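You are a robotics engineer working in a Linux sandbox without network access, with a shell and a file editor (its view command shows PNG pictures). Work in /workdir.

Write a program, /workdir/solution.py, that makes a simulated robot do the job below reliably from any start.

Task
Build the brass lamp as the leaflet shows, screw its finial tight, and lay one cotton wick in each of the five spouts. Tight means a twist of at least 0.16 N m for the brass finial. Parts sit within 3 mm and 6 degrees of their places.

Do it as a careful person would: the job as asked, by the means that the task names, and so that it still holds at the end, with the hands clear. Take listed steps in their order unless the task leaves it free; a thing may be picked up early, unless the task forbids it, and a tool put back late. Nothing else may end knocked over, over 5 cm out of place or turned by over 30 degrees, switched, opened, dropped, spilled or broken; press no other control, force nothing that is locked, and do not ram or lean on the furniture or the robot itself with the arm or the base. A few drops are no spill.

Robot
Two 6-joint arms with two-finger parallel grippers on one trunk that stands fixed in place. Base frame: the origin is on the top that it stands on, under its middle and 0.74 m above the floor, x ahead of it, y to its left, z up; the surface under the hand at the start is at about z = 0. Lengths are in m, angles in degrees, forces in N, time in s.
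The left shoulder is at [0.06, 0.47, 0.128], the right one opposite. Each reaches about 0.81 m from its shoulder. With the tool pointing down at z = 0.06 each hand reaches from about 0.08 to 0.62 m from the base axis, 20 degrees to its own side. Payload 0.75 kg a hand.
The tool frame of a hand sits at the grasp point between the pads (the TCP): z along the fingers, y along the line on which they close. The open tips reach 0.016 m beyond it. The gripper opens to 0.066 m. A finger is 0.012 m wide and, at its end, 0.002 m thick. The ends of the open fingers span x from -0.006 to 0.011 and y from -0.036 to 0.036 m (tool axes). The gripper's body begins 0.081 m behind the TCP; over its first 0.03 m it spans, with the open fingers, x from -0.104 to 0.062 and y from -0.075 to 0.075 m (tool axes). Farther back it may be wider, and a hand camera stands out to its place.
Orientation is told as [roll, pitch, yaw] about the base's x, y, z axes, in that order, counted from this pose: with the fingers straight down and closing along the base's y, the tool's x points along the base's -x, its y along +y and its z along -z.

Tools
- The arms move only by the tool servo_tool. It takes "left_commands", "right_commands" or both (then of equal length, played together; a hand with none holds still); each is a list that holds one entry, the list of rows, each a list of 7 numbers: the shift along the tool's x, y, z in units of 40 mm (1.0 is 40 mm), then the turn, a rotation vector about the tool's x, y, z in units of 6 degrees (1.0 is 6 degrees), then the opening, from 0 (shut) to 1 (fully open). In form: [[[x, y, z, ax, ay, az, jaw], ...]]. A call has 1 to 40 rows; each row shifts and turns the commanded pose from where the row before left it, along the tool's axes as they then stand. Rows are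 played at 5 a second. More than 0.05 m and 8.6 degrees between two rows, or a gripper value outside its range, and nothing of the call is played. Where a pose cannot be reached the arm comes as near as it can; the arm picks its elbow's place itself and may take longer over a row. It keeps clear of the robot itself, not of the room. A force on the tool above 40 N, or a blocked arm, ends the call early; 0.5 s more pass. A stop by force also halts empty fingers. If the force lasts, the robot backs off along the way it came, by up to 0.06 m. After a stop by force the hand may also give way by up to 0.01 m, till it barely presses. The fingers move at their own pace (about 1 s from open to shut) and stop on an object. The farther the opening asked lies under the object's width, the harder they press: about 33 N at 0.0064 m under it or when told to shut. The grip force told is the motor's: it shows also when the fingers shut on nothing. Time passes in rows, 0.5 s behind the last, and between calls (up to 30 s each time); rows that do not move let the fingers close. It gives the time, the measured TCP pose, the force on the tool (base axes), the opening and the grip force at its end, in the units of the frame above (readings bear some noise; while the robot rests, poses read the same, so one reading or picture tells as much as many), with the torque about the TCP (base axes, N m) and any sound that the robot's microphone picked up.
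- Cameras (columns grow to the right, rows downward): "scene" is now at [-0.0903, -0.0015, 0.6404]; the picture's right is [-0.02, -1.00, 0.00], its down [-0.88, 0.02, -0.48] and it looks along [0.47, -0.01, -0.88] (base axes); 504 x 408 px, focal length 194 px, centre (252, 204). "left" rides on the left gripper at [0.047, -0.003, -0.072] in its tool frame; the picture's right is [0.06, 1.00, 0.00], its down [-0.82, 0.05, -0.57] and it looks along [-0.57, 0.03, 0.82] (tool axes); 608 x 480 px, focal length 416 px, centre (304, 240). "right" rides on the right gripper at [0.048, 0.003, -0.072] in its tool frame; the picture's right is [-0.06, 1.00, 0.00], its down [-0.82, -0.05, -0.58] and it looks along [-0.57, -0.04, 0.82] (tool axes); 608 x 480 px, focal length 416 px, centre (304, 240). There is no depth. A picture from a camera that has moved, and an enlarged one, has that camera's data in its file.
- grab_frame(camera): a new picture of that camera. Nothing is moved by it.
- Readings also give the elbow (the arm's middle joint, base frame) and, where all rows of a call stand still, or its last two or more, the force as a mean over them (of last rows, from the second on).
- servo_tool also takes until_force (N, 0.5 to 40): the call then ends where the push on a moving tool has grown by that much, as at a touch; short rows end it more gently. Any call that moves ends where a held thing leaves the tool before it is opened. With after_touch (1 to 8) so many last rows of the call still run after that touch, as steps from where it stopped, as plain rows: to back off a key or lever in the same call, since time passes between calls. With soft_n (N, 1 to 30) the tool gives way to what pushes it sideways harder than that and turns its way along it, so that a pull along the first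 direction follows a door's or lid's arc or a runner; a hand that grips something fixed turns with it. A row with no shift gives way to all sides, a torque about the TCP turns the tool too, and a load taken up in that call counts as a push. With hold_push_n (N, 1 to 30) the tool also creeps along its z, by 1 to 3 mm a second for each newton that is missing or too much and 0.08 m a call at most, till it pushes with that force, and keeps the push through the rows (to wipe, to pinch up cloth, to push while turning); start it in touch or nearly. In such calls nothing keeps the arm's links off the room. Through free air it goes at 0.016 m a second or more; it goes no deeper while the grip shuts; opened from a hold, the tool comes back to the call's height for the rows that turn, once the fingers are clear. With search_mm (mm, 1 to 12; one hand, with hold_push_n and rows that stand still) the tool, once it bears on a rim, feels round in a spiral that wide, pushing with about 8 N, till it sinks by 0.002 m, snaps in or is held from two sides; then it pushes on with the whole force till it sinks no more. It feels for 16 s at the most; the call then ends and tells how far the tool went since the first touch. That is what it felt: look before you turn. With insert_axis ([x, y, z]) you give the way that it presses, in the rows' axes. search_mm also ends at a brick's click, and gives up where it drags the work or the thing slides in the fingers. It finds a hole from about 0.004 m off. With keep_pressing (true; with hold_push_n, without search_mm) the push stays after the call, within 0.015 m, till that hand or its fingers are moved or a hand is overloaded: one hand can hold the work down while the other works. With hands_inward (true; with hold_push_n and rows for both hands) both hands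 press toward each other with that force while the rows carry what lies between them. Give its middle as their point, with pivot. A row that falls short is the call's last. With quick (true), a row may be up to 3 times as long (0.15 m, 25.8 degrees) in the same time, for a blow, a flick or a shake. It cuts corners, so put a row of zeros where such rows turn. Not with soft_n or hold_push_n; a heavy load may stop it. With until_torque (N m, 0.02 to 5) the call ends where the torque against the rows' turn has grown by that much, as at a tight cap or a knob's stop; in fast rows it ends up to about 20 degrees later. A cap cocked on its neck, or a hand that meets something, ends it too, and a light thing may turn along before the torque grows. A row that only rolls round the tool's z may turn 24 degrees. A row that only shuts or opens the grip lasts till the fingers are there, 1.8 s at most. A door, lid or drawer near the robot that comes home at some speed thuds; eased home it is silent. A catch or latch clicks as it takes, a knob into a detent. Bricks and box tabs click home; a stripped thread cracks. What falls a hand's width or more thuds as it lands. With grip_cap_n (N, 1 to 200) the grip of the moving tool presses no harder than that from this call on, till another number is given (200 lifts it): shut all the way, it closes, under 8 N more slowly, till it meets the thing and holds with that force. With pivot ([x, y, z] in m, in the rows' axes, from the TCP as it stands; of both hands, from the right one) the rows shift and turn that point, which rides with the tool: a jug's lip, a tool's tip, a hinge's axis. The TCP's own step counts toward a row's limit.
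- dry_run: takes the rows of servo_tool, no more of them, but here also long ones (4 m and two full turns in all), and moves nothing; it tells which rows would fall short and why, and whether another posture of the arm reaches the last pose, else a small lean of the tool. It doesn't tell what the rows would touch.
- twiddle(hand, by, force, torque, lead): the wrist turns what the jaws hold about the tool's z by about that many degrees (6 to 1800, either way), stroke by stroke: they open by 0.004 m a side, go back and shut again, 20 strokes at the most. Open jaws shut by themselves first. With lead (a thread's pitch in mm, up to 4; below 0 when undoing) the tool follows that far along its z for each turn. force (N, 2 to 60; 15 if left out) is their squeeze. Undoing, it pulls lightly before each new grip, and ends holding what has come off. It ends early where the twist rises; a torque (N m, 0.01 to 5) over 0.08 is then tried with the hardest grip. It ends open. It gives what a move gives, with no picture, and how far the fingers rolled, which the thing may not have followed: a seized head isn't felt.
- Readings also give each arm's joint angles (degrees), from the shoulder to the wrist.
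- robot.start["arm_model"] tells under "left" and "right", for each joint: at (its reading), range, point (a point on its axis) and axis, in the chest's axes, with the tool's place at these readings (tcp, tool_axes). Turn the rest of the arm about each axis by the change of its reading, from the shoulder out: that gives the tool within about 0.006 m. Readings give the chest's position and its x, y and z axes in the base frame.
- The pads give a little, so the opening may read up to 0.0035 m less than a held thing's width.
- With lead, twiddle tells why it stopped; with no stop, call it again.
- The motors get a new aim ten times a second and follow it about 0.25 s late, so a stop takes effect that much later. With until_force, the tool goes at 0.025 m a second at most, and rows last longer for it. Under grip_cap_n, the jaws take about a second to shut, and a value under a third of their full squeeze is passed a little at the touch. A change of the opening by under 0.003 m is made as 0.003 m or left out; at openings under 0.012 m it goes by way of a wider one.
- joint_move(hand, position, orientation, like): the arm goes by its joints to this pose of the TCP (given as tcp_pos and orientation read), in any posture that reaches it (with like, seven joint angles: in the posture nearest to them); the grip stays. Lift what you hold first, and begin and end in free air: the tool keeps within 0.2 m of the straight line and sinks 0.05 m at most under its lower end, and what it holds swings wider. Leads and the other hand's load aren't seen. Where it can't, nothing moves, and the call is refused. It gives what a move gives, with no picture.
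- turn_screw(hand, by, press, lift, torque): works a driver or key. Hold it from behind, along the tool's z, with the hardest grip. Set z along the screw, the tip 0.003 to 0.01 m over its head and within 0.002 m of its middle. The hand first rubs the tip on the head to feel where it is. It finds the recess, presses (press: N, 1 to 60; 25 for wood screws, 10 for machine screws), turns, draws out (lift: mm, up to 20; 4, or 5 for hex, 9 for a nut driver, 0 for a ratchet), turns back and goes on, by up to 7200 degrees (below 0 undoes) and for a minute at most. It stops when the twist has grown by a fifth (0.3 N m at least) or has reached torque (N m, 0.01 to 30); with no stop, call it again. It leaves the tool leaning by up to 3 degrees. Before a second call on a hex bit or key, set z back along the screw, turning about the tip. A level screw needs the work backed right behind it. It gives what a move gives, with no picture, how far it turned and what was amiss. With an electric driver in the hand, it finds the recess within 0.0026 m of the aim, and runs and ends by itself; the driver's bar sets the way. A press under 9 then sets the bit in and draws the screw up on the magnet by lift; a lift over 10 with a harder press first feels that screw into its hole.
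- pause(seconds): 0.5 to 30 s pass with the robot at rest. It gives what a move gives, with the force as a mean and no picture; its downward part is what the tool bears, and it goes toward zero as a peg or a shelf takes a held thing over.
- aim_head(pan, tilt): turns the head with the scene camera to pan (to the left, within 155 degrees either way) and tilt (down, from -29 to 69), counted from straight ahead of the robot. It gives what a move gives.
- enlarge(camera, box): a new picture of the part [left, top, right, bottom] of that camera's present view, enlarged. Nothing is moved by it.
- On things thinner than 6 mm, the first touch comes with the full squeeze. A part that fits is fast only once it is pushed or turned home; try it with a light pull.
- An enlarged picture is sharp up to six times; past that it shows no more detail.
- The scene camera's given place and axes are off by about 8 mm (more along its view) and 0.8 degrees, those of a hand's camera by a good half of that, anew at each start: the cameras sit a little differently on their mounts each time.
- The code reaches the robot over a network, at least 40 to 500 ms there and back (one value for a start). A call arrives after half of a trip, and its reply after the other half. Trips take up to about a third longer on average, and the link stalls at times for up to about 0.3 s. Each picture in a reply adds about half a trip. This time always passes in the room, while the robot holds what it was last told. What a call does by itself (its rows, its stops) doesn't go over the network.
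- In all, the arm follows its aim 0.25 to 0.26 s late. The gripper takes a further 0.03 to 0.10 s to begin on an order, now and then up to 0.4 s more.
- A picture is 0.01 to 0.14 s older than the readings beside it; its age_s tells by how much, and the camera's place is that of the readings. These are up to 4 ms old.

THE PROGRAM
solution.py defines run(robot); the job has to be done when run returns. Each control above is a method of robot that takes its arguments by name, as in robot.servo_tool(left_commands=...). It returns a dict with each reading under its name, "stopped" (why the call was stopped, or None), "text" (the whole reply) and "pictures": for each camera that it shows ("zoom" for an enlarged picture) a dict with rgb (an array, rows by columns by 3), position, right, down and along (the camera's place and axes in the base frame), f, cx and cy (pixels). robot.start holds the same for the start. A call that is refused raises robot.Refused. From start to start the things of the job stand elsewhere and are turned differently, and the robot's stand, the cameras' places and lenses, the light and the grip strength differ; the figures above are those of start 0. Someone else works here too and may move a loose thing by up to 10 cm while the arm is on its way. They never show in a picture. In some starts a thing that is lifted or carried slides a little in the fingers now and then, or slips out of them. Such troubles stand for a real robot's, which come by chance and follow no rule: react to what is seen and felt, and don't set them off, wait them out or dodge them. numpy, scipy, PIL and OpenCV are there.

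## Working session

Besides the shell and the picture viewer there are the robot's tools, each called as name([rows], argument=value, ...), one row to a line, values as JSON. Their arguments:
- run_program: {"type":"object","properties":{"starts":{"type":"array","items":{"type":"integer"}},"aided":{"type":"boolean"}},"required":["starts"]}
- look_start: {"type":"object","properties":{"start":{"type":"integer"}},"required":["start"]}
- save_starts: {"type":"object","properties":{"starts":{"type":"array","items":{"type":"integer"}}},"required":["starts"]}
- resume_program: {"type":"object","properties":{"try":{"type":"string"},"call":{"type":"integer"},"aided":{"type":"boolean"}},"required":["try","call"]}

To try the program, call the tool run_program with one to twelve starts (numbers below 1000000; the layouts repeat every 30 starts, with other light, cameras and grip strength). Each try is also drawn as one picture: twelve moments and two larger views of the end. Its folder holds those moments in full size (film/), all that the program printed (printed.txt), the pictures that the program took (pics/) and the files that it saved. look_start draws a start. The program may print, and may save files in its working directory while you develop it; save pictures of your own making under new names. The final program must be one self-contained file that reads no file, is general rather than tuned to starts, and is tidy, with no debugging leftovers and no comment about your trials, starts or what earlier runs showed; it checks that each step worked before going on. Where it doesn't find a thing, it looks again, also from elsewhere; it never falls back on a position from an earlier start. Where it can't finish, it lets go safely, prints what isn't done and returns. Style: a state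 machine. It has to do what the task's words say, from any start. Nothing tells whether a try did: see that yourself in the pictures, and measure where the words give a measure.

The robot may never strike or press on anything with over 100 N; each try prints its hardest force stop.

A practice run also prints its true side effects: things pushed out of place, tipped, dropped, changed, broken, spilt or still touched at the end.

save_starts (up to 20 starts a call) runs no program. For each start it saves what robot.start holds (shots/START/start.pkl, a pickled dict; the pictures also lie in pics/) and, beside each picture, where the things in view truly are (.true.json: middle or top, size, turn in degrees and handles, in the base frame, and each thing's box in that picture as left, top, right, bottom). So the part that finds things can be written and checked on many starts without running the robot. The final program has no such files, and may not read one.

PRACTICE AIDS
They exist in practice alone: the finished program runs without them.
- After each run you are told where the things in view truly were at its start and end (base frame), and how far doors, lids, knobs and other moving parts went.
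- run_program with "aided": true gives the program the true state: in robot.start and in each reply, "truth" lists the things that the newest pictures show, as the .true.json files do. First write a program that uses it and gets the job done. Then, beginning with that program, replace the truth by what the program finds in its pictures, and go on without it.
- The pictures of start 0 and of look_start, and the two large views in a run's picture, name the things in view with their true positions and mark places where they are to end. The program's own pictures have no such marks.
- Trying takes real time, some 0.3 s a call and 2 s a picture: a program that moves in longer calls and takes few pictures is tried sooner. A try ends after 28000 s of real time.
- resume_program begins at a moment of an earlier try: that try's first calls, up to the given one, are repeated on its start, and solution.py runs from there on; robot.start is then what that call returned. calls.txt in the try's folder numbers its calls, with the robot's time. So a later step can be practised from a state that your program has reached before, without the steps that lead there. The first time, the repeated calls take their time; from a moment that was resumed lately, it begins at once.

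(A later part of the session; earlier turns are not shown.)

```bash
cd /workdir; cat src/c_arm.py
```

```text
# ---------------------------------------------------------------------------- the arms

FULL_OPENING = 0.066
FINGERTIP = np.array([3.1, 0, 16]) * MM
# Corners of a finger as the hand camera sees it, in tool axes with y from the pad outward.
FINGER = np.array([[15.9, 17.6, -20], [8.4, 0.9, 17.3], [7.5, 0.1, 15.9], [-1.3, 0.1, 16],
                   [-13.7, 3.5, -20]]) * MM


class Linkage:
    """An arm's nominal kinematics. Joints: waist, shoulder, elbow, forearm, wrist, hand."""

    def __init__(self, model, chest):
        joints = [0, 1, 3, 4, 5, 6]
        at = np.radians(model["at"])[joints]
        points = np.array(model["point"])[joints] + chest
        axes = np.array(model["axis"])[joints]
        self.shoulder, elbow, wrist = points[1], points[2], points[4]
        self.lengths = norm(np.diff([self.shoulder, elbow, wrist, model["tcp"] + chest], axis=0))
        self.signs = np.sign([axes[0] @ UP, 1, 1, axes[3] @ (wrist - elbow), 1,
                              axes[5] @ model["tool_axes"][2]])
        upper = elbow - self.shoulder
        self.crank = math.atan2(upper @ heading(at[0] * self.signs[0]), upper[2]) - at[1]
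        self.limits = np.sort(np.radians(model["range"])[joints] * self.signs[:, None], 1)
        self.limits[2] = self.crank + 4 * DEG, min(159 * DEG, self.limits[2, 1])
        self.limits[4, 0] = 7 * DEG

    def chain(self, q):
        """The elbow, the wrist, the tool's pose and the forearm's and wrist's axes."""
        waist = turn(UP, q[..., 0])
        elbow = self.shoulder + self.lengths[0] * (waist @ turn(Y, q[..., 1] + self.crank))[..., 2]
        forearm = waist @ turn(Y, q[..., 1] + q[..., 2]) @ turn(UP, q[..., 3])
        wrist = elbow + self.lengths[1] * forearm[..., 2]
        R = forearm @ turn(Y, q[..., 4]) @ turn(UP, q[..., 5])
        return elbow, wrist, Pose(wrist + self.lengths[2] * R[..., 2], R), forearm

    def forward(self, q):
        return self.chain(q)[2]

    def inverse(self, pose):
        """Joint angles with the elbow up; not a number where the pose is out of reach."""
        a, b, c = self.lengths
        reach = pose.p - c * pose.axis - self.shoulder
        waist = np.arctan2(reach[..., 1], reach[..., 0])
        span = np.where(norm(reach) < a + b + 1 * MM, np.minimum(norm(reach), a + b - 1e-9), np.nan)
        lean = np.arctan2(norm(reach[..., :2]), reach[..., 2])
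        with np.errstate(invalid="ignore"):
            upper = lean - np.arccos((a * a + span * span - b * b) / (2 * a * span))
            fore = lean + np.arccos((b * b + span * span - a * a) / (2 * b * span))
        R = turn(Y, -fore) @ turn(UP, -waist) @ pose.R
        shoulder = upper - self.crank
        return np.stack([waist, shoulder, fore - shoulder, np.arctan2(R[..., 1, 2], R[..., 0, 2]),
                         np.arccos(np.clip(R[..., 2, 2], -1, 1)),
                         np.arctan2(R[..., 2, 1], -R[..., 2, 0])], -1)

    def allows(self, q, margin=1 * DEG):
        """Within the joints' ranges, and clear of folding up and of a straight elbow or wrist."""
        return np.all((q > self.limits[:, 0] + margin) & (q < self.limits[:, 1] - margin), -1)

    def weight_torques(self, q, load):
        """The torque of the links' weight and a load (kg) about each joint."""
        elbow, wrist, tool, forearm = self.chain(q)
        lumps = ((elbow, 0.8), (wrist, 0.95), (tool.p, 0.33 + load))
        side = heading(q[..., 0] + math.pi / 2)
        joints = ((self.shoulder, side), (elbow, side), (wrist, forearm[..., 2]),
                  (wrist, forearm[..., 1]))
        torques = np.zeros(np.shape(q))
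        for joint, (point, axis) in enumerate(joints, 1):
            for place, mass in lumps:
                if joint == 1 or place is not elbow:
                    torques[..., joint] += np.sum(np.cross(place - point, -9.8 * mass * UP) * axis, -1)
        return torques


class Calibration:
    """Joint offsets and the true places of an arm's base and camera, from sightings."""
    DOUBT = np.concatenate([np.array([1.0, 0.5, 0.5, 2.5, 2.0, 1.2]) * DEG,
                            [0.012, 0.012, 0.0015], np.array([0.35, 0.35, 1.0]) * DEG,
                            [0.005, 0.004, 0.005], np.array([0.5, 0.5, 0.7]) * DEG])

    def __init__(self, linkage, mount):
        self.linkage, self.told_mount = linkage, mount
        self.sightings, self.finger_sightings = [], []
        self.set(np.zeros(18))

    def set(self, values):
        self.values, self.offsets = values, values[:6]
        pivot = Pose(self.linkage.shoulder, np.eye(3))
        self.base = pivot.nudged(values[6:12]) @ pivot.inverse()
        self.mount = self.told_mount.nudged(values[12:])

    def tool(self, q):
        return self.base @ self.linkage.forward(q + self.offsets)

    def joints(self, pose):
        return self.linkage.inverse(self.base.inverse() @ pose) - self.offsets

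    def camera(self, q):
        return self.tool(q) @ self.mount

    @staticmethod
    def sighting(picture, fit):
        """The camera pose that a fit found, and weights for departures from it."""
        values, vectors = np.linalg.eigh(fit.information + np.eye(6))
        root = np.sqrt(np.maximum(values, 1))
        pose = corrected_camera(picture, fit)
        return pose.p, pose.R, root[:, None] * vectors.T, vectors.T @ fit.pull / root

    def add_board(self, q, picture, fit):
        self.sightings.append((q, *self.sighting(picture, fit)))

    def add_fingers(self, picture, fit):
        self.finger_sightings.append(self.sighting(picture, fit))

    def solve(self):
        """Refits the values; returns each board sighting's misfit in standard deviations."""
        boards = [np.array(column) for column in zip(*self.sightings)]
        fingers = [np.array(column) for column in zip(*self.finger_sightings)]

        def misfit(camera, p, R, weights, pull):
            return (weights @ camera.minus(Pose(p, R))[..., None])[..., 0] + pull

        def residuals(scaled):
            self.set(scaled * self.DOUBT)
            parts = [scaled]
            if fingers:
                parts.append(misfit(self.mount, *fingers).ravel() / math.sqrt(len(fingers[0])))
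            if boards:
                parts.append(misfit(self.camera(boards[0]), *boards[1:]).ravel())
            return np.concatenate(parts)

        result = least_squares(residuals, self.values / self.DOUBT, loss="soft_l1", f_scale=2,
                               max_nfev=25, ftol=1e-4)
        self.set(result.x * self.DOUBT)
        return norm(misfit(self.camera(boards[0]), *boards[1:])) if boards else np.zeros(0)


def finger_outline(picture, tool, width):
    eye = tool.inverse().at(picture.pose.p)
    for side in (-1, 1):
        corners = (FINGER + [0, width / 2, 0]) * [1, side, 1]
        for a, b, outward in ((0, 1, X + side * Y), (2, 3, UP - side * Y), (3, 4, -X - side * Y)):
            along = corners[b] - corners[a]
            points = corners[a] + np.outer(np.linspace(0.12, 0.88, 6 if a == 2 else 14), along)
            yield tool.apply(points), sight_normals(eye, points, along, outward) @ tool.R.T, finger_edge


class Arm:
    """One arm, driven joint by joint so that sag and friction can be allowed for.

    A joint rests anywhere in a band about its command. The band's two ends are predicted
    from the weight on the joint and corrected by where the joint is found to stop.
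    """
    SAG = np.array([0, 0.24, 0.2, 0, 0, 0]) * DEG
    DRAG = np.array([0, 0.22, 0.2, 0, 0, 0]) * DEG
    STICK = np.array([0.15, 0.2, 0.15, 0.05, 0.3, 0.1]) * DEG

    def __init__(self, robot, name):
        self.robot, self.name = robot, name
        start = robot.start
        self.linkage = Linkage(start["arm_model"][name], np.array(start["chest position"]))
        self.side = np.sign(self.linkage.shoulder[1])
        self.held, self.learnt = None, np.zeros((2, 6))
        self.calibrated = self.parking = False
        self.bias = np.zeros(3)  # where this arm finds the rod, less where the head sees it
        self.shunned = []  # postures that have given trouble
        self.read(start)
        self.jaw = self.width
        self.lose_track()
        self.calibration = Calibration(
            self.linkage, self.told.inverse() @ Picture(start["pictures"][name]).told)

    def read(self, reply):
        roll, pitch, yaw = np.radians(reply[self.name + "_orientation"])
        self.told = Pose(np.array(reply[self.name + "_tcp_pos"], float),
                         turn(UP, yaw) @ turn(Y, pitch) @ turn(X, roll) @ FINGERS_DOWN)
        self.q = self.linkage.inverse(self.told)
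        self.width = reply[self.name + "_width"]
        self.reply = reply

    @property
    def pose(self):
        return self.calibration.tool(self.q)

    @property
    def load_pose(self):
        return self.pose @ self.held.pose

    def joints(self, pose):
        return self.calibration.joints(pose)

    def band(self, q):
        """Joint angle minus command for a joint that last moved up, and down."""
        torque = self.linkage.weight_torques(q, self.held.shape.mass if self.held else 0.0)
        friction = self.STICK + self.DRAG * np.abs(torque)
        return (self.SAG * torque - friction + self.learnt[0],
                self.SAG * torque + friction + self.learnt[1])

    def lose_track(self):
        """Guesses the command after a call that has changed it in its own way."""
        self.command, self.tracked = self.q - np.mean(self.band(self.q), 0), False

    def jump(self, q):
        """Goes there by joint_move, after which the command is known exactly."""
        self.command = q - np.mean(self.band(q), 0)
        goal = self.linkage.forward(self.command)
        R = goal.R @ FINGERS_DOWN
        angles = math.atan2(R[2, 1], R[2, 2]), -math.asin(R[2, 0]), math.atan2(R[1, 0], R[0, 0])
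        self.read(self.robot.joint_move(
            hand=self.name, position=goal.p.tolist(), orientation=np.degrees(angles).tolist(),
            like=np.degrees(np.insert(q * self.linkage.signs, 2, 0)).tolist()))
        self.tracked = True

    def commands_for(self, path):
        """Joint commands that lead the joints from where they are along this path."""
        low, high = self.band(path)
        lag, before, commands = self.q - self.command, self.q, []
        for q, up, down in zip(path, low, high):
            moving = ramp(np.abs(q - before), 0.01 * DEG, 0.04 * DEG)
            lag = lag + moving * (np.where(q > before, up, down) - lag)
            commands.append(q - lag)
            before = q
        return np.array(commands)

    def rows_for(self, commands, quick):
        """servo_tool rows for these commands."""
        commands = np.vstack([self.command, commands])
        while True:
            poses = self.linkage.forward(commands)
            steps = poses[:-1].inverse() @ poses[1:]
            spins = rotation_vector(steps.R)
            long = np.nonzero((norm(steps.p) > 0.049) | (norm(spins) > (25 if quick else 8.5) * DEG))[0]
            if len(long) == 0:
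                break
            commands = np.insert(commands, long + 1, (commands[long] + commands[long + 1]) / 2, 0)
        jaw = np.full((len(spins), 1), np.clip(self.jaw / FULL_OPENING, 0, 1))
        return np.hstack([steps.p / 0.04, spins / (6 * DEG), jaw])

    def learn(self, before, path):
        """Notes where in the band the joints that were last told to move have come to rest."""
        steps = np.diff(np.vstack([before, path]), axis=0)
        clear = np.abs(steps) > 0.04 * DEG
        last = len(steps) - 1 - np.argmax(clear[::-1], 0)
        way = np.sign(steps[last, np.arange(6)]) * clear.any(0)
        moved = np.abs(self.q - before) > 0.1 * DEG
        for end, edge in enumerate(self.band(self.q)):
            miss = np.clip(self.q - self.command - edge, -1.5 * DEG, 1.5 * DEG)
            self.learnt[end] += 0.5 * miss * ((way == 1 - 2 * end) & (moved | (miss * way < 0)))

    def timed(self, waypoints, speed=0.04):
        """One set of joint angles per row along the waypoints, easing in and out."""
        corners = np.vstack([self.q, waypoints])
        shares = np.linspace(0, 1, 9)[1:, None, None]
        dense = corners[:-1] + shares * np.diff(corners, axis=0)
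        dense = np.vstack([self.q, dense.swapaxes(0, 1).reshape(-1, 6)])
        poses = self.linkage.forward(dense)
        steps = poses[1:].minus(poses[:-1])
        rows = np.maximum(norm(steps[:, :3]) / speed, norm(steps[:, 3:]) / (7 * DEG))
        rows = np.maximum(rows, np.abs(np.diff(dense, axis=0)).max(1) / (10 * DEG))
        done = np.concatenate([[0], np.cumsum(rows + 1e-9)])
        count = math.ceil(done[-1] + (1.2 if speed * done[-1] > 0.012 else 0))
        pace = np.minimum(np.minimum(np.arange(count) + 0.7, count - np.arange(count) - 0.55), 1.4)
        marks = np.cumsum(pace) / pace.sum() * done[-1]
        return np.column_stack([np.interp(marks, done, column) for column in dense.T])

    def send(self, rows, **options):
        reply = self.robot.servo_tool(**{self.name + "_commands": [np.asarray(rows).tolist()]}, **options)
        self.read(reply)
        if reply["stopped"]:
            self.lose_track()
            raise Stopped(f"the {self.name} arm was stopped: {reply['stopped']}")

    def follow(self, path, still=0, learning=True, **options):
        """Plays one set of joint angles per row, then some rows that stand still."""
        if not self.linkage.allows(path, 0).all() or np.abs(np.diff(path, axis=0)).max(initial=0) > 1:
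            raise Setback(f"the {self.name} arm can't follow that path")
        before, commands = self.q, self.commands_for(path)
        rows = self.rows_for(np.vstack([commands] + [commands[-1]] * still), options.get("quick"))
        for first in range(0, len(rows), 40):
            self.send(rows[first:first + 40], **options)
        self.command = commands[-1]
        keep(kind="move", arm=self.name, before=before, path=path, q=self.q, command=self.command, learnt=self.learnt.copy(), held=self.held and self.held.shape.name, still=still, learning=learning, force=self.reply[self.name + "_contact_force"])  # dev
        if learning:
            self.learn(before, path)

    def line(self, start, goal):
        """Joint angles along a straight line of the tool."""
        twist = goal.minus(start)
        count = 1 + int(max(norm(twist[:3]) / 0.008, norm(twist[3:]) / (4 * DEG)))
        twists = np.outer(np.arange(1, count + 1) / count, twist)
        path = self.joints(start.nudged(twists))
        if not self.linkage.allows(path).all():
            raise Setback(f"the {self.name} arm can't go straight there")
        return path

    def glide(self, goal, speed=0.012, still=0, learning=True):
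        """Moves the tool straight to the goal; speed is the distance per row."""
        self.follow(self.timed(self.line(self.pose, goal), speed), still, learning)

    def settle(self, goal, tolerance, point=FINGERTIP):
        """Glides there and corrects until the given point of the tool is that close."""
        for _ in range(3):
            self.glide(goal, speed=0.008, still=2)
            if norm(self.pose.at(point) - goal.at(point)) < tolerance:
                break

    def set_jaw(self, width, rows=1, **options):
        self.jaw = width
        self.send([[0.0] * 6 + [float(np.clip(width / FULL_OPENING, 0, 1))]] * rows, **options)
```

```bash
cd /workdir; cat src/g_plan.py
```

```text
# ---------------------------------------------------------------------------- planning

PICKING_PLAY = 16 * MM


def posture_cost(arm, q):
    """Low for postures in which the arm moves freely and precisely, infinite if forbidden."""
    _, _, elbow, forearm, wrist, hand = np.moveaxis(np.abs(q) / DEG, -1, 0)
    cost = (2 * ramp(wrist, 35, 11) + ramp(wrist, 112, 124) + 3 * ramp(elbow, 40, 20)
            + 2 * ramp(elbow, 140, 156) + (forearm / 90) ** 2 + ramp(hand, 130, 171))
    for shunned in arm.shunned:
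        cost = cost + 4 * ramp(norm(q - shunned), 45 * DEG, 15 * DEG)
    return np.where(arm.linkage.allows(q, 4 * DEG), cost, np.inf)


def rate(world, arm, stages, width=FULL_OPENING, skip=(), others=None, room=1 * MM):
    """The cost of passing the tool through the stages, each a list of candidate poses.

    It is infinite where a pose is out of reach or leaves less than room to something.
    """
    q = np.stack([arm.joints(stage) for stage in stages], 1)
    cost = posture_cost(arm, q).max(1)
    cost[np.abs(np.diff(q, axis=1)).max((1, 2), initial=0) > 70 * DEG] = np.inf
    for stage in range(len(stages)):
        left = np.nonzero(np.isfinite(cost))[0]
        for some in np.array_split(left, 1 + len(left) // 300) if len(left) else ():
            balls = arm_balls(arm, q[some, stage], width)
            ground, furniture, parts = world.gaps(balls, skip).min(-1)
            gap = np.minimum.reduce([furniture, parts, own_gap(arm, q[some, stage]) + room + 0.008])
            if others is not None:
                gap = np.minimum(gap, ball_gaps(balls, others).min(-1) - 0.012)
            clear = (gap > room) & (ground > room / 2)
            cost[some] += np.where(clear, 3 * ramp(gap, room + 0.012, room) / len(stages), np.inf)
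    return cost


def backed_off(tool, distance=0.05):
    """The pose from which the tool approaches a grasp, and to which it withdraws."""
    return tool.shifted(distance * (0.15 * UP - tool.axis))


@dataclass
class Transfer:
    """How an arm takes a part (grip: the tool in the part's axes) and where it lets it go."""
    cost: float
    arm: Arm
    part: Part
    grip: Pose
    width: float
    goal: Pose


def plan_transfer(world, arms, part, grasps, goals, goal_costs, hover):
    """The cheapest way to bring a part to one of the goals, coming down from the height hover."""
    shape, best = part.shape, None
    grasps = [(grip, width) for grip, width in grasps
              if np.min(shape.distance(grip.apply(hand_balls(width + 3 * MM)[:, :3]))
                        - hand_balls(width)[:, 3]) > -0.5 * MM]
    grips, width = Pose.stack([grip for grip, _ in grasps]), max(width for _, width in grasps)
    turns = Pose.upright(np.zeros(3), shape.spins())
    if shape.reversible:
        over = Pose(shape.height * UP, turn(X, math.pi)) @ turns
        turns = Pose(np.vstack([turns.p, over.p]), np.vstack([turns.R, over.R]))

    def askew(tools):
        """A cost for fingers that don't close level with each other."""
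        return (np.maximum(np.abs(tools.R[:, 2, 1]) - abs(grips.R[0, 2, 1]), 0) / 0.25) ** 2

    picks = (part.pose @ turns @ grips[:, None]).flattened()
    for arm in arms:
        stages = [picks, backed_off(picks, 0.025), backed_off(picks), picks.shifted(0.04 * UP)]
        crossing = 3 * ramp(-arm.side * part.middle[1], -0.05, 0.2)
        pick_costs = askew(picks) + crossing + rate(world, arm, stages, width + PICKING_PLAY, [part])
        pick_costs = pick_costs.reshape(len(grasps), -1)
        for index in np.argsort(pick_costs.min(1)):
            cost, taken = pick_costs[index].min(), turns[np.argmin(pick_costs[index])]
            if cost >= (best.cost if best else np.inf):
                break
            grip, places = taken @ grips[index], goals @ grips[index]
            above = places.shifted(np.outer(hover - goals.p[:, 2], UP))
            stages = [places, backed_off(places, shape.withdrawal), Pose((places.p + above.p) / 2, places.R),
                      above]
            costs = (cost + goal_costs + askew(places) + rate(world, arm, stages, width + shape.play, [part])
                     + 0.25 * np.nan_to_num(norm(arm.joints(places) - arm.joints(part.pose @ grip))))
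            if costs.min() < (best.cost if best else np.inf):
                best = Transfer(costs.min(), arm, part, grip, width, goals[np.argmin(costs)] @ taken.inverse())
    return best


def plan_threading(world, arms, part):
    """To the rod; where the hand can't follow all the way, the part slides the rest."""
    slides = np.array([1, 10, 20, 30, 40, 55])[:, None] * MM
    spins = np.arange(0, 360, 10) * DEG
    goals = Pose.upright(world.rod(SEATS[part.shape] + slides[..., None]), spins).flattened()
    return plan_transfer(world, arms, part, part.shape.grasps(range(-30, 61, 5)), goals,
                         (goals.p[:, 2] - SEATS[part.shape]) / 0.012, ROD_TOP + 0.02)


def plan_wick(world, arms, wick, seat):
    """To its seat in the dish, rolled about its length if that helps the arm."""
    goals = (seat @ Pose.upright(np.zeros(3), np.arange(0, 360, 10) * DEG)).shifted(1.5 * MM * UP)
    return plan_transfer(world, arms, wick, WICK.grasps([*range(-135, -44, 5), *range(45, 136, 5)]), goals,
                         0.0, seat.p[2] + 0.02)


@dataclass
class Stroke:
    """How an arm turns the finial: with the tool at this tilt, half either way from a heading."""
    arm: Arm
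    tilt: int
    yaw: float
    half: float

    @property
    def step(self):
        """The turn per row that keeps the wrist at an easy pace."""
        return min(22 * DEG, 0.065 / max(math.sin(self.tilt * DEG), 0.01))

    @property
    def pace(self):
        return self.half / (20 + 4 * self.half / self.step)

    def tool(self, point):
        """The tool's pose in the middle of a stroke, with the finial's foot at that point."""
        return Pose.upright(point, self.yaw) @ next(FINIAL.grasps([self.tilt]))[0]


def plan_strokes(world, arms, skip):
    """The longest sweep about the rod for each arm and each tilt, the quickest first."""
    yaws, strokes = np.arange(0, 360, 5) * DEG, []
    for arm in arms:
        for tilt in range(0, 41, 5):
            stages = [Stroke(arm, tilt, yaws, 0).tool(world.rod(z)) for z in (ROD_TOP + 5 * MM, SEATS[FINIAL])]
            q = arm.joints(stages[0])
            free = np.isfinite(rate(world, arm, stages, 2 * FINIAL.radius + FINIAL.play, skip))
            free &= (q[:, 2] > 27 * DEG) & (q[:, 4] > 20 * DEG)
            onward = free & np.roll(free, -1) & (np.abs(np.roll(q, -1, 0) - q).max(1) < 15 * DEG)
            runs = [np.argmin(np.roll(onward, -first)) for first in range(len(yaws))]
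            half = min(max(runs) * 2.5 * DEG, 150 * DEG)
            if half > 15 * DEG:
                strokes.append(Stroke(arm, tilt, yaws[np.argmax(runs)] + max(runs) * 2.5 * DEG, half))
    return sorted(strokes, key=lambda stroke: -stroke.pace)


def plan_screwing(world, stroke, part):
    """To the rod's tip, held as the stroke needs it."""
    goals = Pose.upright(world.rod(ROD_TOP), np.array([stroke.yaw]))
    return plan_transfer(world, [stroke.arm], part, [next(FINIAL.grasps([stroke.tilt]))], goals, 0.0,
                         ROD_TOP + 0.02)


def free_spots(world, part, taker, count=10):
    """Roomy places on the board, near the lamp or near the arm that is to take the part next."""
    grid = np.stack(np.meshgrid(np.arange(-0.1, 0.091, 0.03), np.arange(-0.24, 0.241, 0.03), BOARD_TOP), -1)
    spots = world.board.apply(grid.reshape(-1, 3))
    size = max(part.shape.radius, part.shape.height / 2) + 0.01
    gap = np.minimum(world.parts_distance(spots + 0.015 * UP, [part]), world.rails_distance(spots)) - size
    cost = 2 * ramp(gap, 0.045, 0) + norm(flat(spots - world.foot.pose.p)) / 0.15
    if taker:
        cost += 8 * ramp(norm(flat(spots - taker.linkage.shoulder)), 0.35, 0.65)
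    order = [index for index in np.argsort(cost) if gap[index] > 0]
    chosen = []
    for index in order:
        if len(chosen) < count and all(norm(spots[index] - spots[other]) > 0.05 for other in chosen):
            chosen.append(index)
    return spots[chosen], cost[chosen]


def plan_standing(world, arms, part, taker=None):
    """To a free place on the board, upright."""
    spots, costs = free_spots(world, part, taker)
    goals = Pose.upright(spots[:, None], np.arange(0, 360, 20) * DEG).flattened()
    return plan_transfer(world, arms, part, part.shape.grasps(range(-60, 71, 5)), goals,
                         np.repeat(costs, 18), 0.06)


def plan_laying(world, arms, part, taker=None):
    """To a free place, on its side with its top toward a shoulder, where it is easily stood up."""
    shape, goals, goal_costs = part.shape, [], []
    tilt = shape.rests[np.argmin(np.abs(shape.rests - math.pi / 2))]
    for spot, cost in zip(*free_spots(world, part, taker)):
        toward = min((arm.linkage.shoulder - spot for arm in arms), key=norm)
        for yaw in math.atan2(toward[1], toward[0]) + np.array([-30, 30]) * DEG:
            for spin in (0, math.pi):
                axes = turn(UP, yaw) @ turn(Y, tilt) @ turn(UP, spin)
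                goals.append(world.rested(shape, Pose(spot + 0.03 * UP - axes @ shape.middle, axes)))
                goal_costs.append(cost)
    return plan_transfer(world, arms, part, shape.grasps(range(-170, 181, 10)), Pose.stack(goals),
                         np.array(goal_costs), 0.07)


def viewpoints(arm, targets, yaws, tilts, distances, dip=0.0):
    """Tool poses whose camera has a target at dip beyond its middle, away from the fingers."""
    mount = arm.calibration.mount
    offsets = mount.p + np.outer(distances, turn(Y, dip) @ mount.axis)
    axes = tool_axes(np.radians(yaws)[:, None], np.radians(tilts)).reshape(-1, 1, 3, 3)
    return Pose(np.reshape(targets, (-1, 1, 1, 3)) - (axes @ offsets[..., None])[..., 0], axes).flattened()


def plan_calibration(world, arm, random, count=7):
    """Postures that look at the board's corners and edges and differ as much as they can."""
    spots = np.array([[-1, 1, 0], [1, 1, 0], [-1, 0.4, 0], [1, 0.3, 0]]) * [*BOARD_HALF, 0] * [1, arm.side, 1]
    poses = viewpoints(arm, world.board.apply(spots), range(0, 360, 20), (-10, 10, 30, 45), (0.2, 0.3), 8 * DEG)
    cost = rate(world, arm, [poses], room=0.035) + 0.5 * random.random(len(poses.p))
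    cost[poses.p[:, 2] < 0.08] = np.inf
    q = arm.joints(poses[cost < min(cost.min() + 2.5, 1e3)])
    chosen = [arm.q]
    for _ in range(count if len(q) else 0):
        apart = norm((q[:, None] - np.array(chosen)) * [1.5, 1.5, 1, 1, 1, 0.5]).min(1)
        chosen.append(q[np.argmax(apart)])
    tour, chosen = chosen[:1], chosen[1:]
    while chosen:
        tour.append(chosen.pop(np.argmin(norm(np.array(chosen) - tour[-1]))))
    return tour[1:]


def plan_view(world, arm, target, tilts, distances):
    """The easiest posture from which the camera sees the target, or None."""
    poses = viewpoints(arm, target, range(0, 360, 20), tilts, distances, 8 * DEG)
    cost = rate(world, arm, [poses], room=0.02)
    return arm.joints(poses[np.argmin(cost)]) if np.isfinite(cost.min()) else None


def plan_watching(world, arm, slopes, points, others, screen, wanted):
    """A posture from which the camera sees the points at the rod's tip from the side.

    slopes are the angles (degrees) at which it may look down, others balls to keep clear of
    and screen those that may hide the points. The view should show offsets along wanted.
    """
    target = world.rod(ROD_TOP + 0.01)
    poses = viewpoints(arm, target, range(0, 360, 10), 47 - np.array(slopes), (0.19, 0.23), 8 * DEG)
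    poses = Pose(np.vstack([poses.p, arm.pose.p]), np.vstack([poses.R, arm.pose.R[None]]))
    cost = rate(world, arm, [poses], others=others, room=0.008)
    cameras = poses @ arm.calibration.mount
    sights = target - cameras.p
    slope = angle_between(sights[-1], UP) / DEG - 90
    stays = (angle_between(cameras.axis[-1], sights[-1]) < 12 * DEG and norm(sights[-1]) < 0.25
             and min(slopes) - 3 < slope < max(slopes) + 3)
    cost[-1] += -2 if stays else np.inf
    across = norm(np.cross(unit(flat(sights)), wanted))
    cost += norm(wanted) * (6 * ramp(across, 0.95, 0.5) + 20 * ramp(across, 0.5, 0))
    for index in np.nonzero(np.isfinite(cost))[0]:
        cost[index] += 5 * hidden_by(screen, cameras.p[index], points).mean()
    if not np.isfinite(cost.min()):
        raise Setback(f"the {arm.name} hand finds no place to watch the rod from")
    return arm.joints(poses[np.argmin(cost)])


def waypoints_near(arm, ends, random, count=70):
    """Random postures round each end of a route and above the way between them."""
    sizes = random.choice([0.02, 0.04, 0.08], (count, 1))
    twists = sizes * (random.normal(size=(count, 6)) * [1, 1, 0.7, 3, 3, 3] + [0, 0, 1.2, 0, 0, 0])
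    twists[:3] = np.outer([0.05, 0.12, 0.2], [0, 0, 1, 0, 0, 0])
    between = ends[0] + random.random((count, 6)) * (ends[1] - ends[0])
    between += random.random((count, 1)) * (np.radians([0, -25, 100, 0, 85, 0]) - between) * [0, 1, 1, 1, 1, 0]
    between[:, 0] += random.normal(size=count) * 20 * DEG
    q = np.vstack([between] + [arm.joints(arm.calibration.tool(end).nudged(twists)) for end in ends])
    return q[arm.linkage.allows(q)]


def plan_route(world, arm, goal, others, room, random):
    """Waypoints that take the arm to the goal's joint angles, or None."""
    def measure(q):
        balls = arm_balls(arm, q, max(arm.width, arm.jaw), arm.held)
        return balls[..., :3], np.vstack([world.gaps(balls), [ball_gaps(balls, others) - 0.01]])

    def free(q):
        """Where every ball keeps the room, or gains on what little it has at the ends."""
        places, gaps = measure(q)
        needed = np.minimum(*(gap - 2 * MM + 0.25 * norm(places - place) for place, gap in zip(
            end_places, np.moveaxis(end_gaps, 1, 0)[:, :, None])))
        return (own_gap(arm, q) > own_room) & np.all(gaps > np.minimum(needed, room), (0, 2))

    def joined(a, b):
        path = np.linspace(a, b, 3 + int(np.abs(b - a) @ [0.5, 0.5, 0.4, 0.2, 0.2, 0.1] / 0.02))[1:-1]
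        return free(path[::5]).all() and free(path).all()

    ends = np.array([arm.q, goal])
    end_places, end_gaps = measure(ends)
    own_room = min(0, own_gap(arm, ends).min() - 3 * MM)
    if joined(*ends):
        return ends[1:]
    nodes = waypoints_near(arm, ends, random)
    nodes = np.vstack([ends, nodes[free(nodes)]])
    lengths = norm((nodes[:, None] - nodes) * [2, 2, 2, 1, 1, 0.5]) + 0.3
    checked = np.zeros(lengths.shape, bool)
    for _ in range(400):
        onward, route = dijkstra(lengths, indices=1, return_predecessors=True)[1], [0]
        if onward[0] < 0:
            break
        while route[-1] != 1:
            route.append(onward[route[-1]])
        for a, b in sorted(zip(route, route[1:]), key=min):
            if not (checked[a, b] or joined(nodes[a], nodes[b])):
                lengths[a, b] = lengths[b, a] = np.inf
                break
            checked[a, b] = checked[b, a] = True
        else:
            return nodes[route[1:]]
    return None
```

```bash
cd /workdir; cat src/d_shapes.py src/e_world.py
```

```text
# ---------------------------------------------------------------------------- the parts

def crease_edge(inner, outer):
    return is_brass(inner) * is_brass(outer)


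def box_distance(points, middle, half):
    beyond = np.abs(points - middle) - half
    return norm(np.maximum(beyond, 0)) + np.minimum(beyond.max(-1), 0)


def rod_distance(points, start, end):
    span = end - start
    share = np.clip((points - start) @ span / (span @ span), 0, 1)
    return norm(points - start - share[..., None] * span)


class Shape:
    """A turned part, given by its profile (radius and height in mm) from the bottom up.

    grips pairs each height at which the fingers may hold it with how far their tips pass
    the axis; holes are the radii of the bore in its bottom and top face; hollow continues
    the profile inward from the top rim. The fingers open by play to let it go, and draw
    back by withdrawal.
    """
    CELL, BORDER = 0.5 * MM, 30 * MM

    def __init__(self, name, mass, profile, grips=(), holes=(3.6, 3.6), hollow=(), edge=brass_edge,
                 play=16, withdrawal=45):
        self.name, self.mass, self.edge = name, mass, edge
        self.play, self.withdrawal = play * MM, withdrawal * MM
        self.profile, self.grips, self.holes = (np.array(v) * MM for v in (profile, grips, holes))
        self.radius, self.height = self.profile.max(0)
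        self.middle = UP * self.height / 2
        self.reversible = np.allclose(self.profile[::-1] * [1, -1] + [0, self.height], self.profile)
        section = np.vstack([self.profile[0] * [0, 1], self.profile, self.profile[-1] * [0, 1]])
        self.normals = unit(np.diff(section, axis=0)[:, ::-1] * [1, -1])
        if hollow:
            section = np.vstack([section[:-1], np.array(hollow) * MM])
        self.floor = section[-1, 1]
        size = (np.array([self.height + self.BORDER, self.radius]) + self.BORDER) / self.CELL
        solid = np.zeros(size.astype(int), np.uint8)
        cv2.fillPoly(solid, [np.int32((section + [0, self.BORDER]) / self.CELL * 16)], 1, shift=4)
        self.field = self.CELL * (ndimage.distance_transform_edt(1 - solid)
                                  - ndimage.distance_transform_edt(solid) + solid)
        self.rests = self.resting_tilts(solid)

    def resting_tilts(self, solid):
        """The tilts of the axis at which the part lies still on a level top."""
        rows, columns = np.nonzero(solid)
        balance = np.array([0, np.average(rows, weights=columns) * self.CELL - self.BORDER])
        corners = np.vstack([self.profile, self.profile * [-1, 1]])
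        hull = corners[cv2.convexHull(np.float32(corners / MM), returnPoints=False)[:, 0]]
        tilts = set()
        for a, b in zip(hull, np.roll(hull, -1, 0)):
            along = unit(b - a)
            if -1 * MM < (balance - a) @ along < norm(b - a) + 1 * MM and norm(b - a) > 5.5 * MM:
                tilt = math.acos(along[0])
                tilts.add(round(min(tilt, math.pi - tilt) if self.reversible else tilt, 2))
        return np.array(sorted(tilts))

    def resting_axes(self):
        for tilt in self.rests:
            lying = 0.1 < tilt < math.pi - 0.1
            for yaw in range(0, 360, 15) if lying else [0]:
                yield turn(UP, yaw * DEG) @ turn(Y, tilt)

    def radius_at(self, height):
        return np.interp(height, self.profile[:, 1], self.profile[:, 0])

    def rings(self, count=24):
        around = heading(np.arange(count) * 2 * math.pi / count)
        return self.profile[:, :1, None] * around + self.profile[:, 1:, None] * UP

    def distance(self, points):
        """Signed distance of points, given in the part's own axes, from its surface."""
        cell = np.stack([points[..., 2] + self.BORDER, np.hypot(points[..., 0], points[..., 1])], -1)
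        cell /= self.CELL
        inside = np.clip(cell, 0, np.array(self.field.shape) - 1)
        index = np.rint(inside).astype(int)
        return self.field[index[..., 0], index[..., 1]] + self.CELL * norm(cell - inside)

    def against_background(self, eye, points, normals):
        """Which outline points have none of the part just outside them, seen from the eye."""
        points = points + 0.7 * MM * normals
        reach = max(2 * self.radius, self.height)
        steps = np.arange(-reach, reach, 2 * MM)[:, None]
        probes = points[:, None] + unit(points - eye)[:, None] * steps
        return self.distance(probes).min(1) > 0.1 * MM

    def silhouette(self, eye):
        facing = math.atan2(eye[1], eye[0])
        around = heading(facing + np.arange(0.5, 72) * 5 * DEG)
        points, tangents, outward = [], [], []
        for i, (radius, height) in enumerate(self.profile):
            circle = radius * around + height * UP
            faces = self.normals[i:i + 2, :1, None] * around + self.normals[i:i + 2, 1:, None] * UP
            rim = np.prod(np.sum(faces * (eye - circle), -1), 0) < 0
            rim[::2] &= radius > 18 * MM
            points.append(circle[rim])
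            tangents.append(np.cross(UP, around[rim]))
            outward.append(faces.sum(0)[rim])
        for a, b, (out, up) in zip(self.profile, self.profile[1:], self.normals[1:]):
            cosine = (out * a[0] - up * (eye[2] - a[1])) / (out * norm(eye[:2]) + 1e-12)
            count = round(norm(b - a) / (2 * MM))
            for side in (-1, 1) if abs(cosine) < 1 and count else ():
                radial = heading(facing + side * math.acos(cosine))
                plane = np.array([radial, UP])
                points.append((a + np.outer((np.arange(count) + 0.5) / count, b - a)) @ plane)
                tangents.append(np.tile((b - a) @ plane, (count, 1)))
                outward.append(np.tile([out, up] @ plane, (count, 1)))
        points, tangents, outward = map(np.vstack, (points, tangents, outward))
        return points, sight_normals(eye, points, tangents, outward)

    def face_edges(self, eye):
        """The bore and the near rim of the end face that is turned toward the eye."""
        around = heading(math.atan2(eye[1], eye[0]) + np.arange(-11.5, 12) * 15 * DEG)
        for end, (radius, height), hole in zip((0, -1), self.profile[[0, -1]], self.holes):
            height = self.floor if end else height
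            if hole and unit(eye - height * UP)[2] * self.normals[end, 1] > 0.15:
                circles = [(hole, around, hole_edge)]
                if radius < 0.03 and self.normals[end] @ self.normals[1 if end == 0 else -2] < 0.8:
                    circles.append((radius, around[7:17], crease_edge))
                for size, radial, judge in circles:
                    points = size * radial + height * UP
                    if self.distance(points + 4 * MM * unit(eye - points)).min() > 0:
                        yield points, sight_normals(eye, points, np.cross(UP, radial), radial), judge

    def outline(self, picture, pose):
        eye = pose.inverse().at(picture.pose.p)
        points, normals = self.silhouette(eye)
        free = self.against_background(eye, points, normals)
        for points, normals, judge in [(points[free], normals[free], self.edge),
                                       *self.face_edges(eye)]:
            yield pose.apply(points), normals @ pose.R.T, judge

    def lumps(self):
        """Point sets whose convex hulls make up the part."""
        rings = self.rings()
        return [rings[i:i + 2].reshape(-1, 3) for i in range(len(rings) - 1)]

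    def paint(self, picture, pose, canvas, zoom=1.0, corner=0.0):
        for lump in self.lumps():
            pixels = (picture.project(pose.apply(lump)) - corner) * zoom
            cv2.fillConvexPoly(canvas, cv2.convexHull(np.int32(pixels * 8)), 1, shift=3)
        return canvas

    def balls(self):
        """A coarse cover of the part, for carrying it clear of other things."""
        points = np.vstack([self.rings(10).reshape(-1, 3) * [share, share, 1] for share in (0.4, 1)])
        return np.column_stack([points, np.full(len(points), self.radius / 4)])

    def grasps(self, tilts):
        """Tool poses in the part's axes for these tilts (degrees), and the fingers' width."""
        for height, overshoot in self.grips:
            for tilt in tilts:
                axes = tool_axes(0.0, tilt * DEG)
                yield (Pose(height * UP - axes @ (FINGERTIP - overshoot * UP), axes),
                       2 * self.radius_at(height))

    def spins(self):
        """The turns about its axis that leave the part looking the same."""
        return np.arange(0, 360, 10) * DEG


class Dish(Shape):
    """The oil dish: a bowl with five spouts, which is held by its slanting wall."""
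    SPOUT_AXES = turn(UP, np.arange(5) * 72 * DEG)
    # One side of a spout: root and tip of its upper edge, tip and root of its lower edge.
    SPOUT = np.array([[57.3, 8, 24.8], [68.6, 6.6, 22.7], [68.8, 6.6, 18.4], [55, 8, 16]]) * MM
    WALL, WALL_SLANT = np.array([54.3, 0, 20.5]) * MM, 23 * DEG

    def resting_axes(self):
        return (turn(UP, yaw * DEG) @ turn(Y, tilt) for tilt in (0, math.pi) for yaw in range(0, 72, 6))

    def distance(self, points):
        radius = np.hypot(points[..., 0], points[..., 1])
        angle = wrap(5 * np.arctan2(points[..., 1], points[..., 0])) / 5
        short = 69 * MM - radius * np.cos(angle)
        spout = np.maximum.reduce([
            np.abs(radius * np.sin(angle)) - 6.6 * MM - 0.12 * short, -short, short - 16 * MM,
            points[..., 2] - 22.7 * MM - 0.19 * short, 18.4 * MM - 0.176 * short - points[..., 2]])
        return np.minimum(super().distance(points), spout)

    def silhouette(self, eye):
        groups = [super().silhouette(eye)]
        left, right = self.SPOUT, self.SPOUT * [1, -1, 1]
        edges = [(side[a], side[b]) for side in (left, right) for a, b in ((0, 1), (2, 3))]
        for axes in self.SPOUT_AXES:
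            middle = axes @ (left.mean(0) * [1, 0, 1])
            for a, b in np.array(edges + [(left[2], right[2])]) @ axes.T:
                points = a + np.outer(np.linspace(0.15, 0.85, 4), b - a)
                groups.append((points, sight_normals(eye, points, b - a, points - middle)))
        return map(np.vstack, zip(*groups))

    def lumps(self):
        spout = np.vstack([self.SPOUT, self.SPOUT * [1, -1, 1]])
        return super().lumps() + [spout @ axes.T for axes in self.SPOUT_AXES]

    def grasps(self, tilts):
        for between in (29 * DEG, 43 * DEG):
            wall = Pose.upright(np.zeros(3), between) @ Pose(self.WALL, turn(Y, self.WALL_SLANT))
            for tilt in tilts:
                for yaw in (-90 * DEG, 90 * DEG) if abs(tilt) < 42 else ():
                    axes = tool_axes(yaw, tilt * DEG)
                    yield wall @ Pose(-axes @ (FINGERTIP - 4 * MM * UP), axes), 4 * MM

    def spins(self):
        return np.arange(5) * 72 * DEG


FOOT = Shape("foot", 1.0, [(66, 0), (66, 5), (60.5, 6.5), (60, 11), (45, 18), (28, 28), (28, 32)],
             holes=(0, 0))
BELL = Shape("bell piece", 0.1, [(26, 0), (26, 3), (24.4, 9.6), (21.4, 16), (17, 21), (12.6, 25),
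                                 (14, 28.5), (13.2, 32)], [(31.5, 6)])
LARGE_COLLAR = Shape("large collar", 0.1, [(13, 0), (26.3, 2), (27, 3), (27, 8), (26.3, 9), (13, 11)],
                     [(8, 5)])
VASE = Shape("vase piece", 0.1, [(11, 0), (15.5, 6), (17.3, 13), (14.5, 22), (10.7, 31), (11, 38),
                                 (12, 45)], [(42, 8)])
SMALL_COLLAR = Shape("small collar", 0.05, [(11, 0), (19.3, 2), (20, 3), (20, 8), (19.3, 9), (11, 11)],
                     [(8, 5)])
BEAD = Shape("stem bead", 0.05, [(10, 0), (14.2, 5), (15, 10), (14.2, 15), (10, 20)], [(11, 7)])
FLARED = Shape("flared piece", 0.05, [(13, 0), (13, 8), (22, 20), (22, 25)], [(22.5, 8)])
DISH = Dish("oil dish", 0.2, [(13, 0), (13, 4), (44, 8), (51, 11), (55, 17.5), (58, 25)],
            hollow=[(54.2, 25), (49, 12), (0, 12)])
SLEEVE = Shape("top sleeve", 0.03, [(10, 0), (11.5, 2.5), (11.5, 15.5), (10, 18)], [(11, 6)])
FINIAL = Shape("finial", 0.08, [(11.8, 0), (11.8, 16), (7, 16.1), (7, 18.5), (10.3, 23.5), (11.7, 28),
                                (9.8, 34.5), (6.3, 44), (0.9, 62)], [(11, 5), (28, 5)], holes=(3, 0))
WICK = Shape("wick", 0.0, [(3.2, 0), (3.2, 52)], [(19.5, 2.5)], holes=(0, 0), edge=cotton_edge,
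             play=8, withdrawal=30)

STACK = [BELL, LARGE_COLLAR, VASE, SMALL_COLLAR, BEAD, FLARED, DISH, SLEEVE]
SEATS = dict(zip(STACK + [FINIAL], BOARD_TOP + np.cumsum([part.floor for part in [FOOT] + STACK])))
ROD_RADIUS, ROD_TOP = 3 * MM, BOARD_TOP + 0.217
THREAD_RADIUS, THREAD_LENGTH, PITCH = 2.75 * MM, 11 * MM, 1 * MM
WICK_SEATS = Pose(np.zeros(3), Dish.SPOUT_AXES) @ Pose(np.array([20, 0, 15.2]) * MM, turn(Y, 80 * DEG))


# ---------------------------------------------------------------------------- the room

@dataclass(eq=False)
class Part:
    """A part and its pose: in the room or, while it is held, in the tool's axes."""
    shape: Shape
    pose: Pose
    score: float = 0.0

    @property
    def middle(self):
        return self.pose.at(self.shape.middle)


def balls_in(low, high, radius):
    """Balls (x, y, z, radius) that fill a box; all given in mm."""
    lines = [np.linspace(a + radius, b - radius, 1 + math.ceil((b - a - 2 * radius) / (1.7 * radius + 1)))
             for a, b in zip(low, high)]
    return np.stack(np.meshgrid(*lines, [radius]), -1).reshape(-1, 4) * MM


def moved_balls(pose, balls):
    points = pose.apply(balls[..., :3])
    return np.concatenate([points, np.broadcast_to(balls[..., 3:], points.shape[:-1] + (1,))], -1)


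FINGER_BALLS = np.vstack([
    balls_in((back, 0, z - half), (front, 2 * half, z + half), half) for z, back, front, half in (
        (15, -1.5, 7.7, 1), (11, -3, 9, 1.8), (6, -5, 10, 3), (-1, -7, 12, 4.5), (-11, -11, 14, 7),
        (-24, -16, 18, 9.5), (-40, -24, 22, 13), (-57, -29, 25, 15))])
BODY_BALLS = np.vstack([
    balls_in((-34, -77, -104), (22, 77, -70), 12),
    balls_in((-110, -28, -142), (-54, 28, -89), 14),
    balls_in((24, -23, -106), (66, 23, -68), 14),
    balls_in((-62, -18, -136), (-26, 18, -100), 18)])
WRIST_BALLS = balls_in((-38, -38, -235), (38, 38, -95), 38)


def hand_balls(width):
    finger = FINGER_BALLS + [0, width / 2, 0, 0]
    return np.vstack([finger, finger * [1, -1, 1, 1], BODY_BALLS, WRIST_BALLS])


def link_balls(arm, q):
    """Balls along the upper arm and the forearm."""
    elbow, wrist, _, _ = arm.linkage.chain(q + arm.calibration.offsets)
    shoulder = arm.linkage.shoulder
    points = np.stack([a + share * (b - a) for a, b in ((shoulder, elbow), (elbow, wrist))
                       for share in (0.17, 0.33, 0.5, 0.67, 0.83, 1)][2:], -2)
    balls = np.concatenate([points, np.full(points.shape[:-1] + (1,), 0.04)], -1)
    return moved_balls(arm.calibration.base, balls)


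def arm_balls(arm, q, width=FULL_OPENING, held=None):
    """The links, the hand and what it holds, as balls in the room."""
    hand = hand_balls(width)
    if held:
        hand = np.vstack([hand, moved_balls(held.pose, held.shape.balls())])
    return np.concatenate([link_balls(arm, q), moved_balls(arm.calibration.tool(q), hand)], -2)


def ball_gaps(these, those):
    """The gap between each of these balls and the nearest of those."""
    those = np.swapaxes(those, -1, -2)
    squares = (np.sum(these[..., :3] ** 2, -1, keepdims=True) - 2 * these[..., :3] @ those[..., :3, :]
               + np.sum(those[..., :3, :] ** 2, -2, keepdims=True))
    return (np.sqrt(np.maximum(squares, 0)) - these[..., 3:] - those[..., 3:, :]).min(-1)


def own_gap(arm, q):
    """The gap between the hand's body and the arm that carries it."""
    body = moved_balls(arm.calibration.tool(q), BODY_BALLS)
    return ball_gaps(link_balls(arm, q)[..., :-1, :], body).min(-1)


def hidden_by(balls, eye, points):
    """Which points lie behind any of the balls, seen from the eye."""
    rays, centres = points - eye, balls[:, :3] - eye
    depth = unit(rays) @ centres.T
    aside = np.sum(centres ** 2, -1) - depth ** 2
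    return np.any((aside < balls[:, 3] ** 2) & (depth > 0.02) & (depth < norm(rays)[:, None]), 1)


class World:
    """What is known of the room: the board, the loose parts and the lamp as far as built."""
    POST = np.array([[0, 0, -0.05], [0, 0, 0.05], [-0.08, 0, 0.65]])

    def __init__(self, board):
        self.board = board
        self.loose, self.built = [], []
        self.foot = self.rails = None

    def on_board(self, points):
        return (points - self.board.p) @ self.board.R

    def rod(self, height):
        return flat(self.foot.pose.p) + height * UP

    def placed(self, shape):
        return next((part for part in self.built if part.shape is shape), None)

    def move_lamp(self, point):
        """Notes a new place of the foot, and so of all that sits on it."""
        for part in self.built:
            part.pose = part.pose.shifted(flat(point - self.foot.pose.p))
        self.foot = Part(FOOT, Pose.upright(flat(point) + BOARD_TOP * UP))

    def empty_seats(self):
        """Where the wicks are to lie in the spouts that have none yet."""
        seats = self.placed(DISH).pose @ WICK_SEATS
        wicks = [part.middle for part in self.built if part.shape is WICK]
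        return [seats[k] for k in range(5) if all(norm(seats[k].at(WICK.middle) - wick) > 0.02 for wick in wicks)]

    def in_work_area(self, points):
        x, y = np.moveaxis(self.on_board(points)[..., :2], -1, 0)
        return (x > -0.3) & (x < BOARD_HALF[0] + 0.035) & (np.abs(y) < BOARD_HALF[1] + 0.1)

    def rails_distance(self, points):
        if self.rails is None:
            return np.inf
        return box_distance(np.abs(self.on_board(points) - self.rails), RAIL_OFFSET * X, RAIL_HALF)

    def ground_distance(self, points):
        local = self.on_board(points)
        board = box_distance(local, UP * (BOARD_TOP - 0.05), np.append(BOARD_HALF, 0.05))
        return np.minimum(np.minimum(local[..., 2], board), self.rails_distance(points))

    def furniture_distance(self, points):
        """From the camera post, the arms' bases, the leaflet and what stands behind the board."""
        local = self.on_board(points)
        behind = local[..., 0] - BOARD_HALF[0] - 8 * MM
        leaflet = np.maximum.reduce([0.94 * (0.364 * local[..., 2] - behind), local[..., 2] - 0.27,
                                     np.abs(local[..., 1]) - 0.33])
        mirrored = np.abs(points) * Y + points * (X + UP)
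        return np.minimum.reduce([
            leaflet, np.maximum(-behind + 0.01, local[..., 2] - 0.12),
            rod_distance(points, *self.POST[:2]) - 0.052, rod_distance(points, *self.POST[1:]) - 0.04,
            box_distance(mirrored, np.array([0, 0.47, 0]), np.array([0.135, 0.075, 0.02])),
            box_distance(mirrored, np.array([0.06, 0.47, 0.08]), np.array([0.05, 0.05, 0.08]))])

    def parts_distance(self, points, skip=()):
        """From the rod and the parts, up to 0.1 m."""
        distance = np.full(points.shape[:-1], 0.1)
        if self.foot and self.foot not in skip:
            rod = rod_distance(points, self.rod(0.03), self.rod(ROD_TOP - ROD_RADIUS)) - ROD_RADIUS
            distance = np.minimum(distance, rod)
        for part in [self.foot] + self.built + self.loose:
            if part and part not in skip:
                size = max(part.shape.radius, part.shape.height / 2)
                near = np.sum((points - part.middle) ** 2, -1) < (size + 0.08) ** 2
                local = (points[near] - part.pose.p) @ part.pose.R
                distance[near] = np.minimum(distance[near], part.shape.distance(local))
        return distance

    def gaps(self, balls, skip=()):
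        """Each ball's gaps to the ground, to the furniture and to the parts."""
        points = balls[..., :3]
        return np.array([self.ground_distance(points), self.furniture_distance(points),
                         self.parts_distance(points, skip)]) - balls[..., 3]

    def rested(self, shape, pose, way=-UP):
        """The pose shifted along a downward direction until the part touches the ground."""
        points = shape.rings().reshape(-1, 3)
        for _ in range(6):
            gap = self.ground_distance(pose.apply(points)).min()
            pose = pose.shifted(way * gap / max(-way[2], 0.3))
        return pose

    def nearest_edge(self, shape, pose):
        """The direction of a board edge that the part may be leaning on, or None."""
        beyond = np.abs(self.on_board(pose.apply(shape.rings().reshape(-1, 3)))[:, :2]) - BOARD_HALF
        if beyond.max(1).min() > 6 * MM or beyond.max() < -2 * MM:
            return None
        return self.board.R[:, 1 - np.argmax(beyond.max(0))]
```

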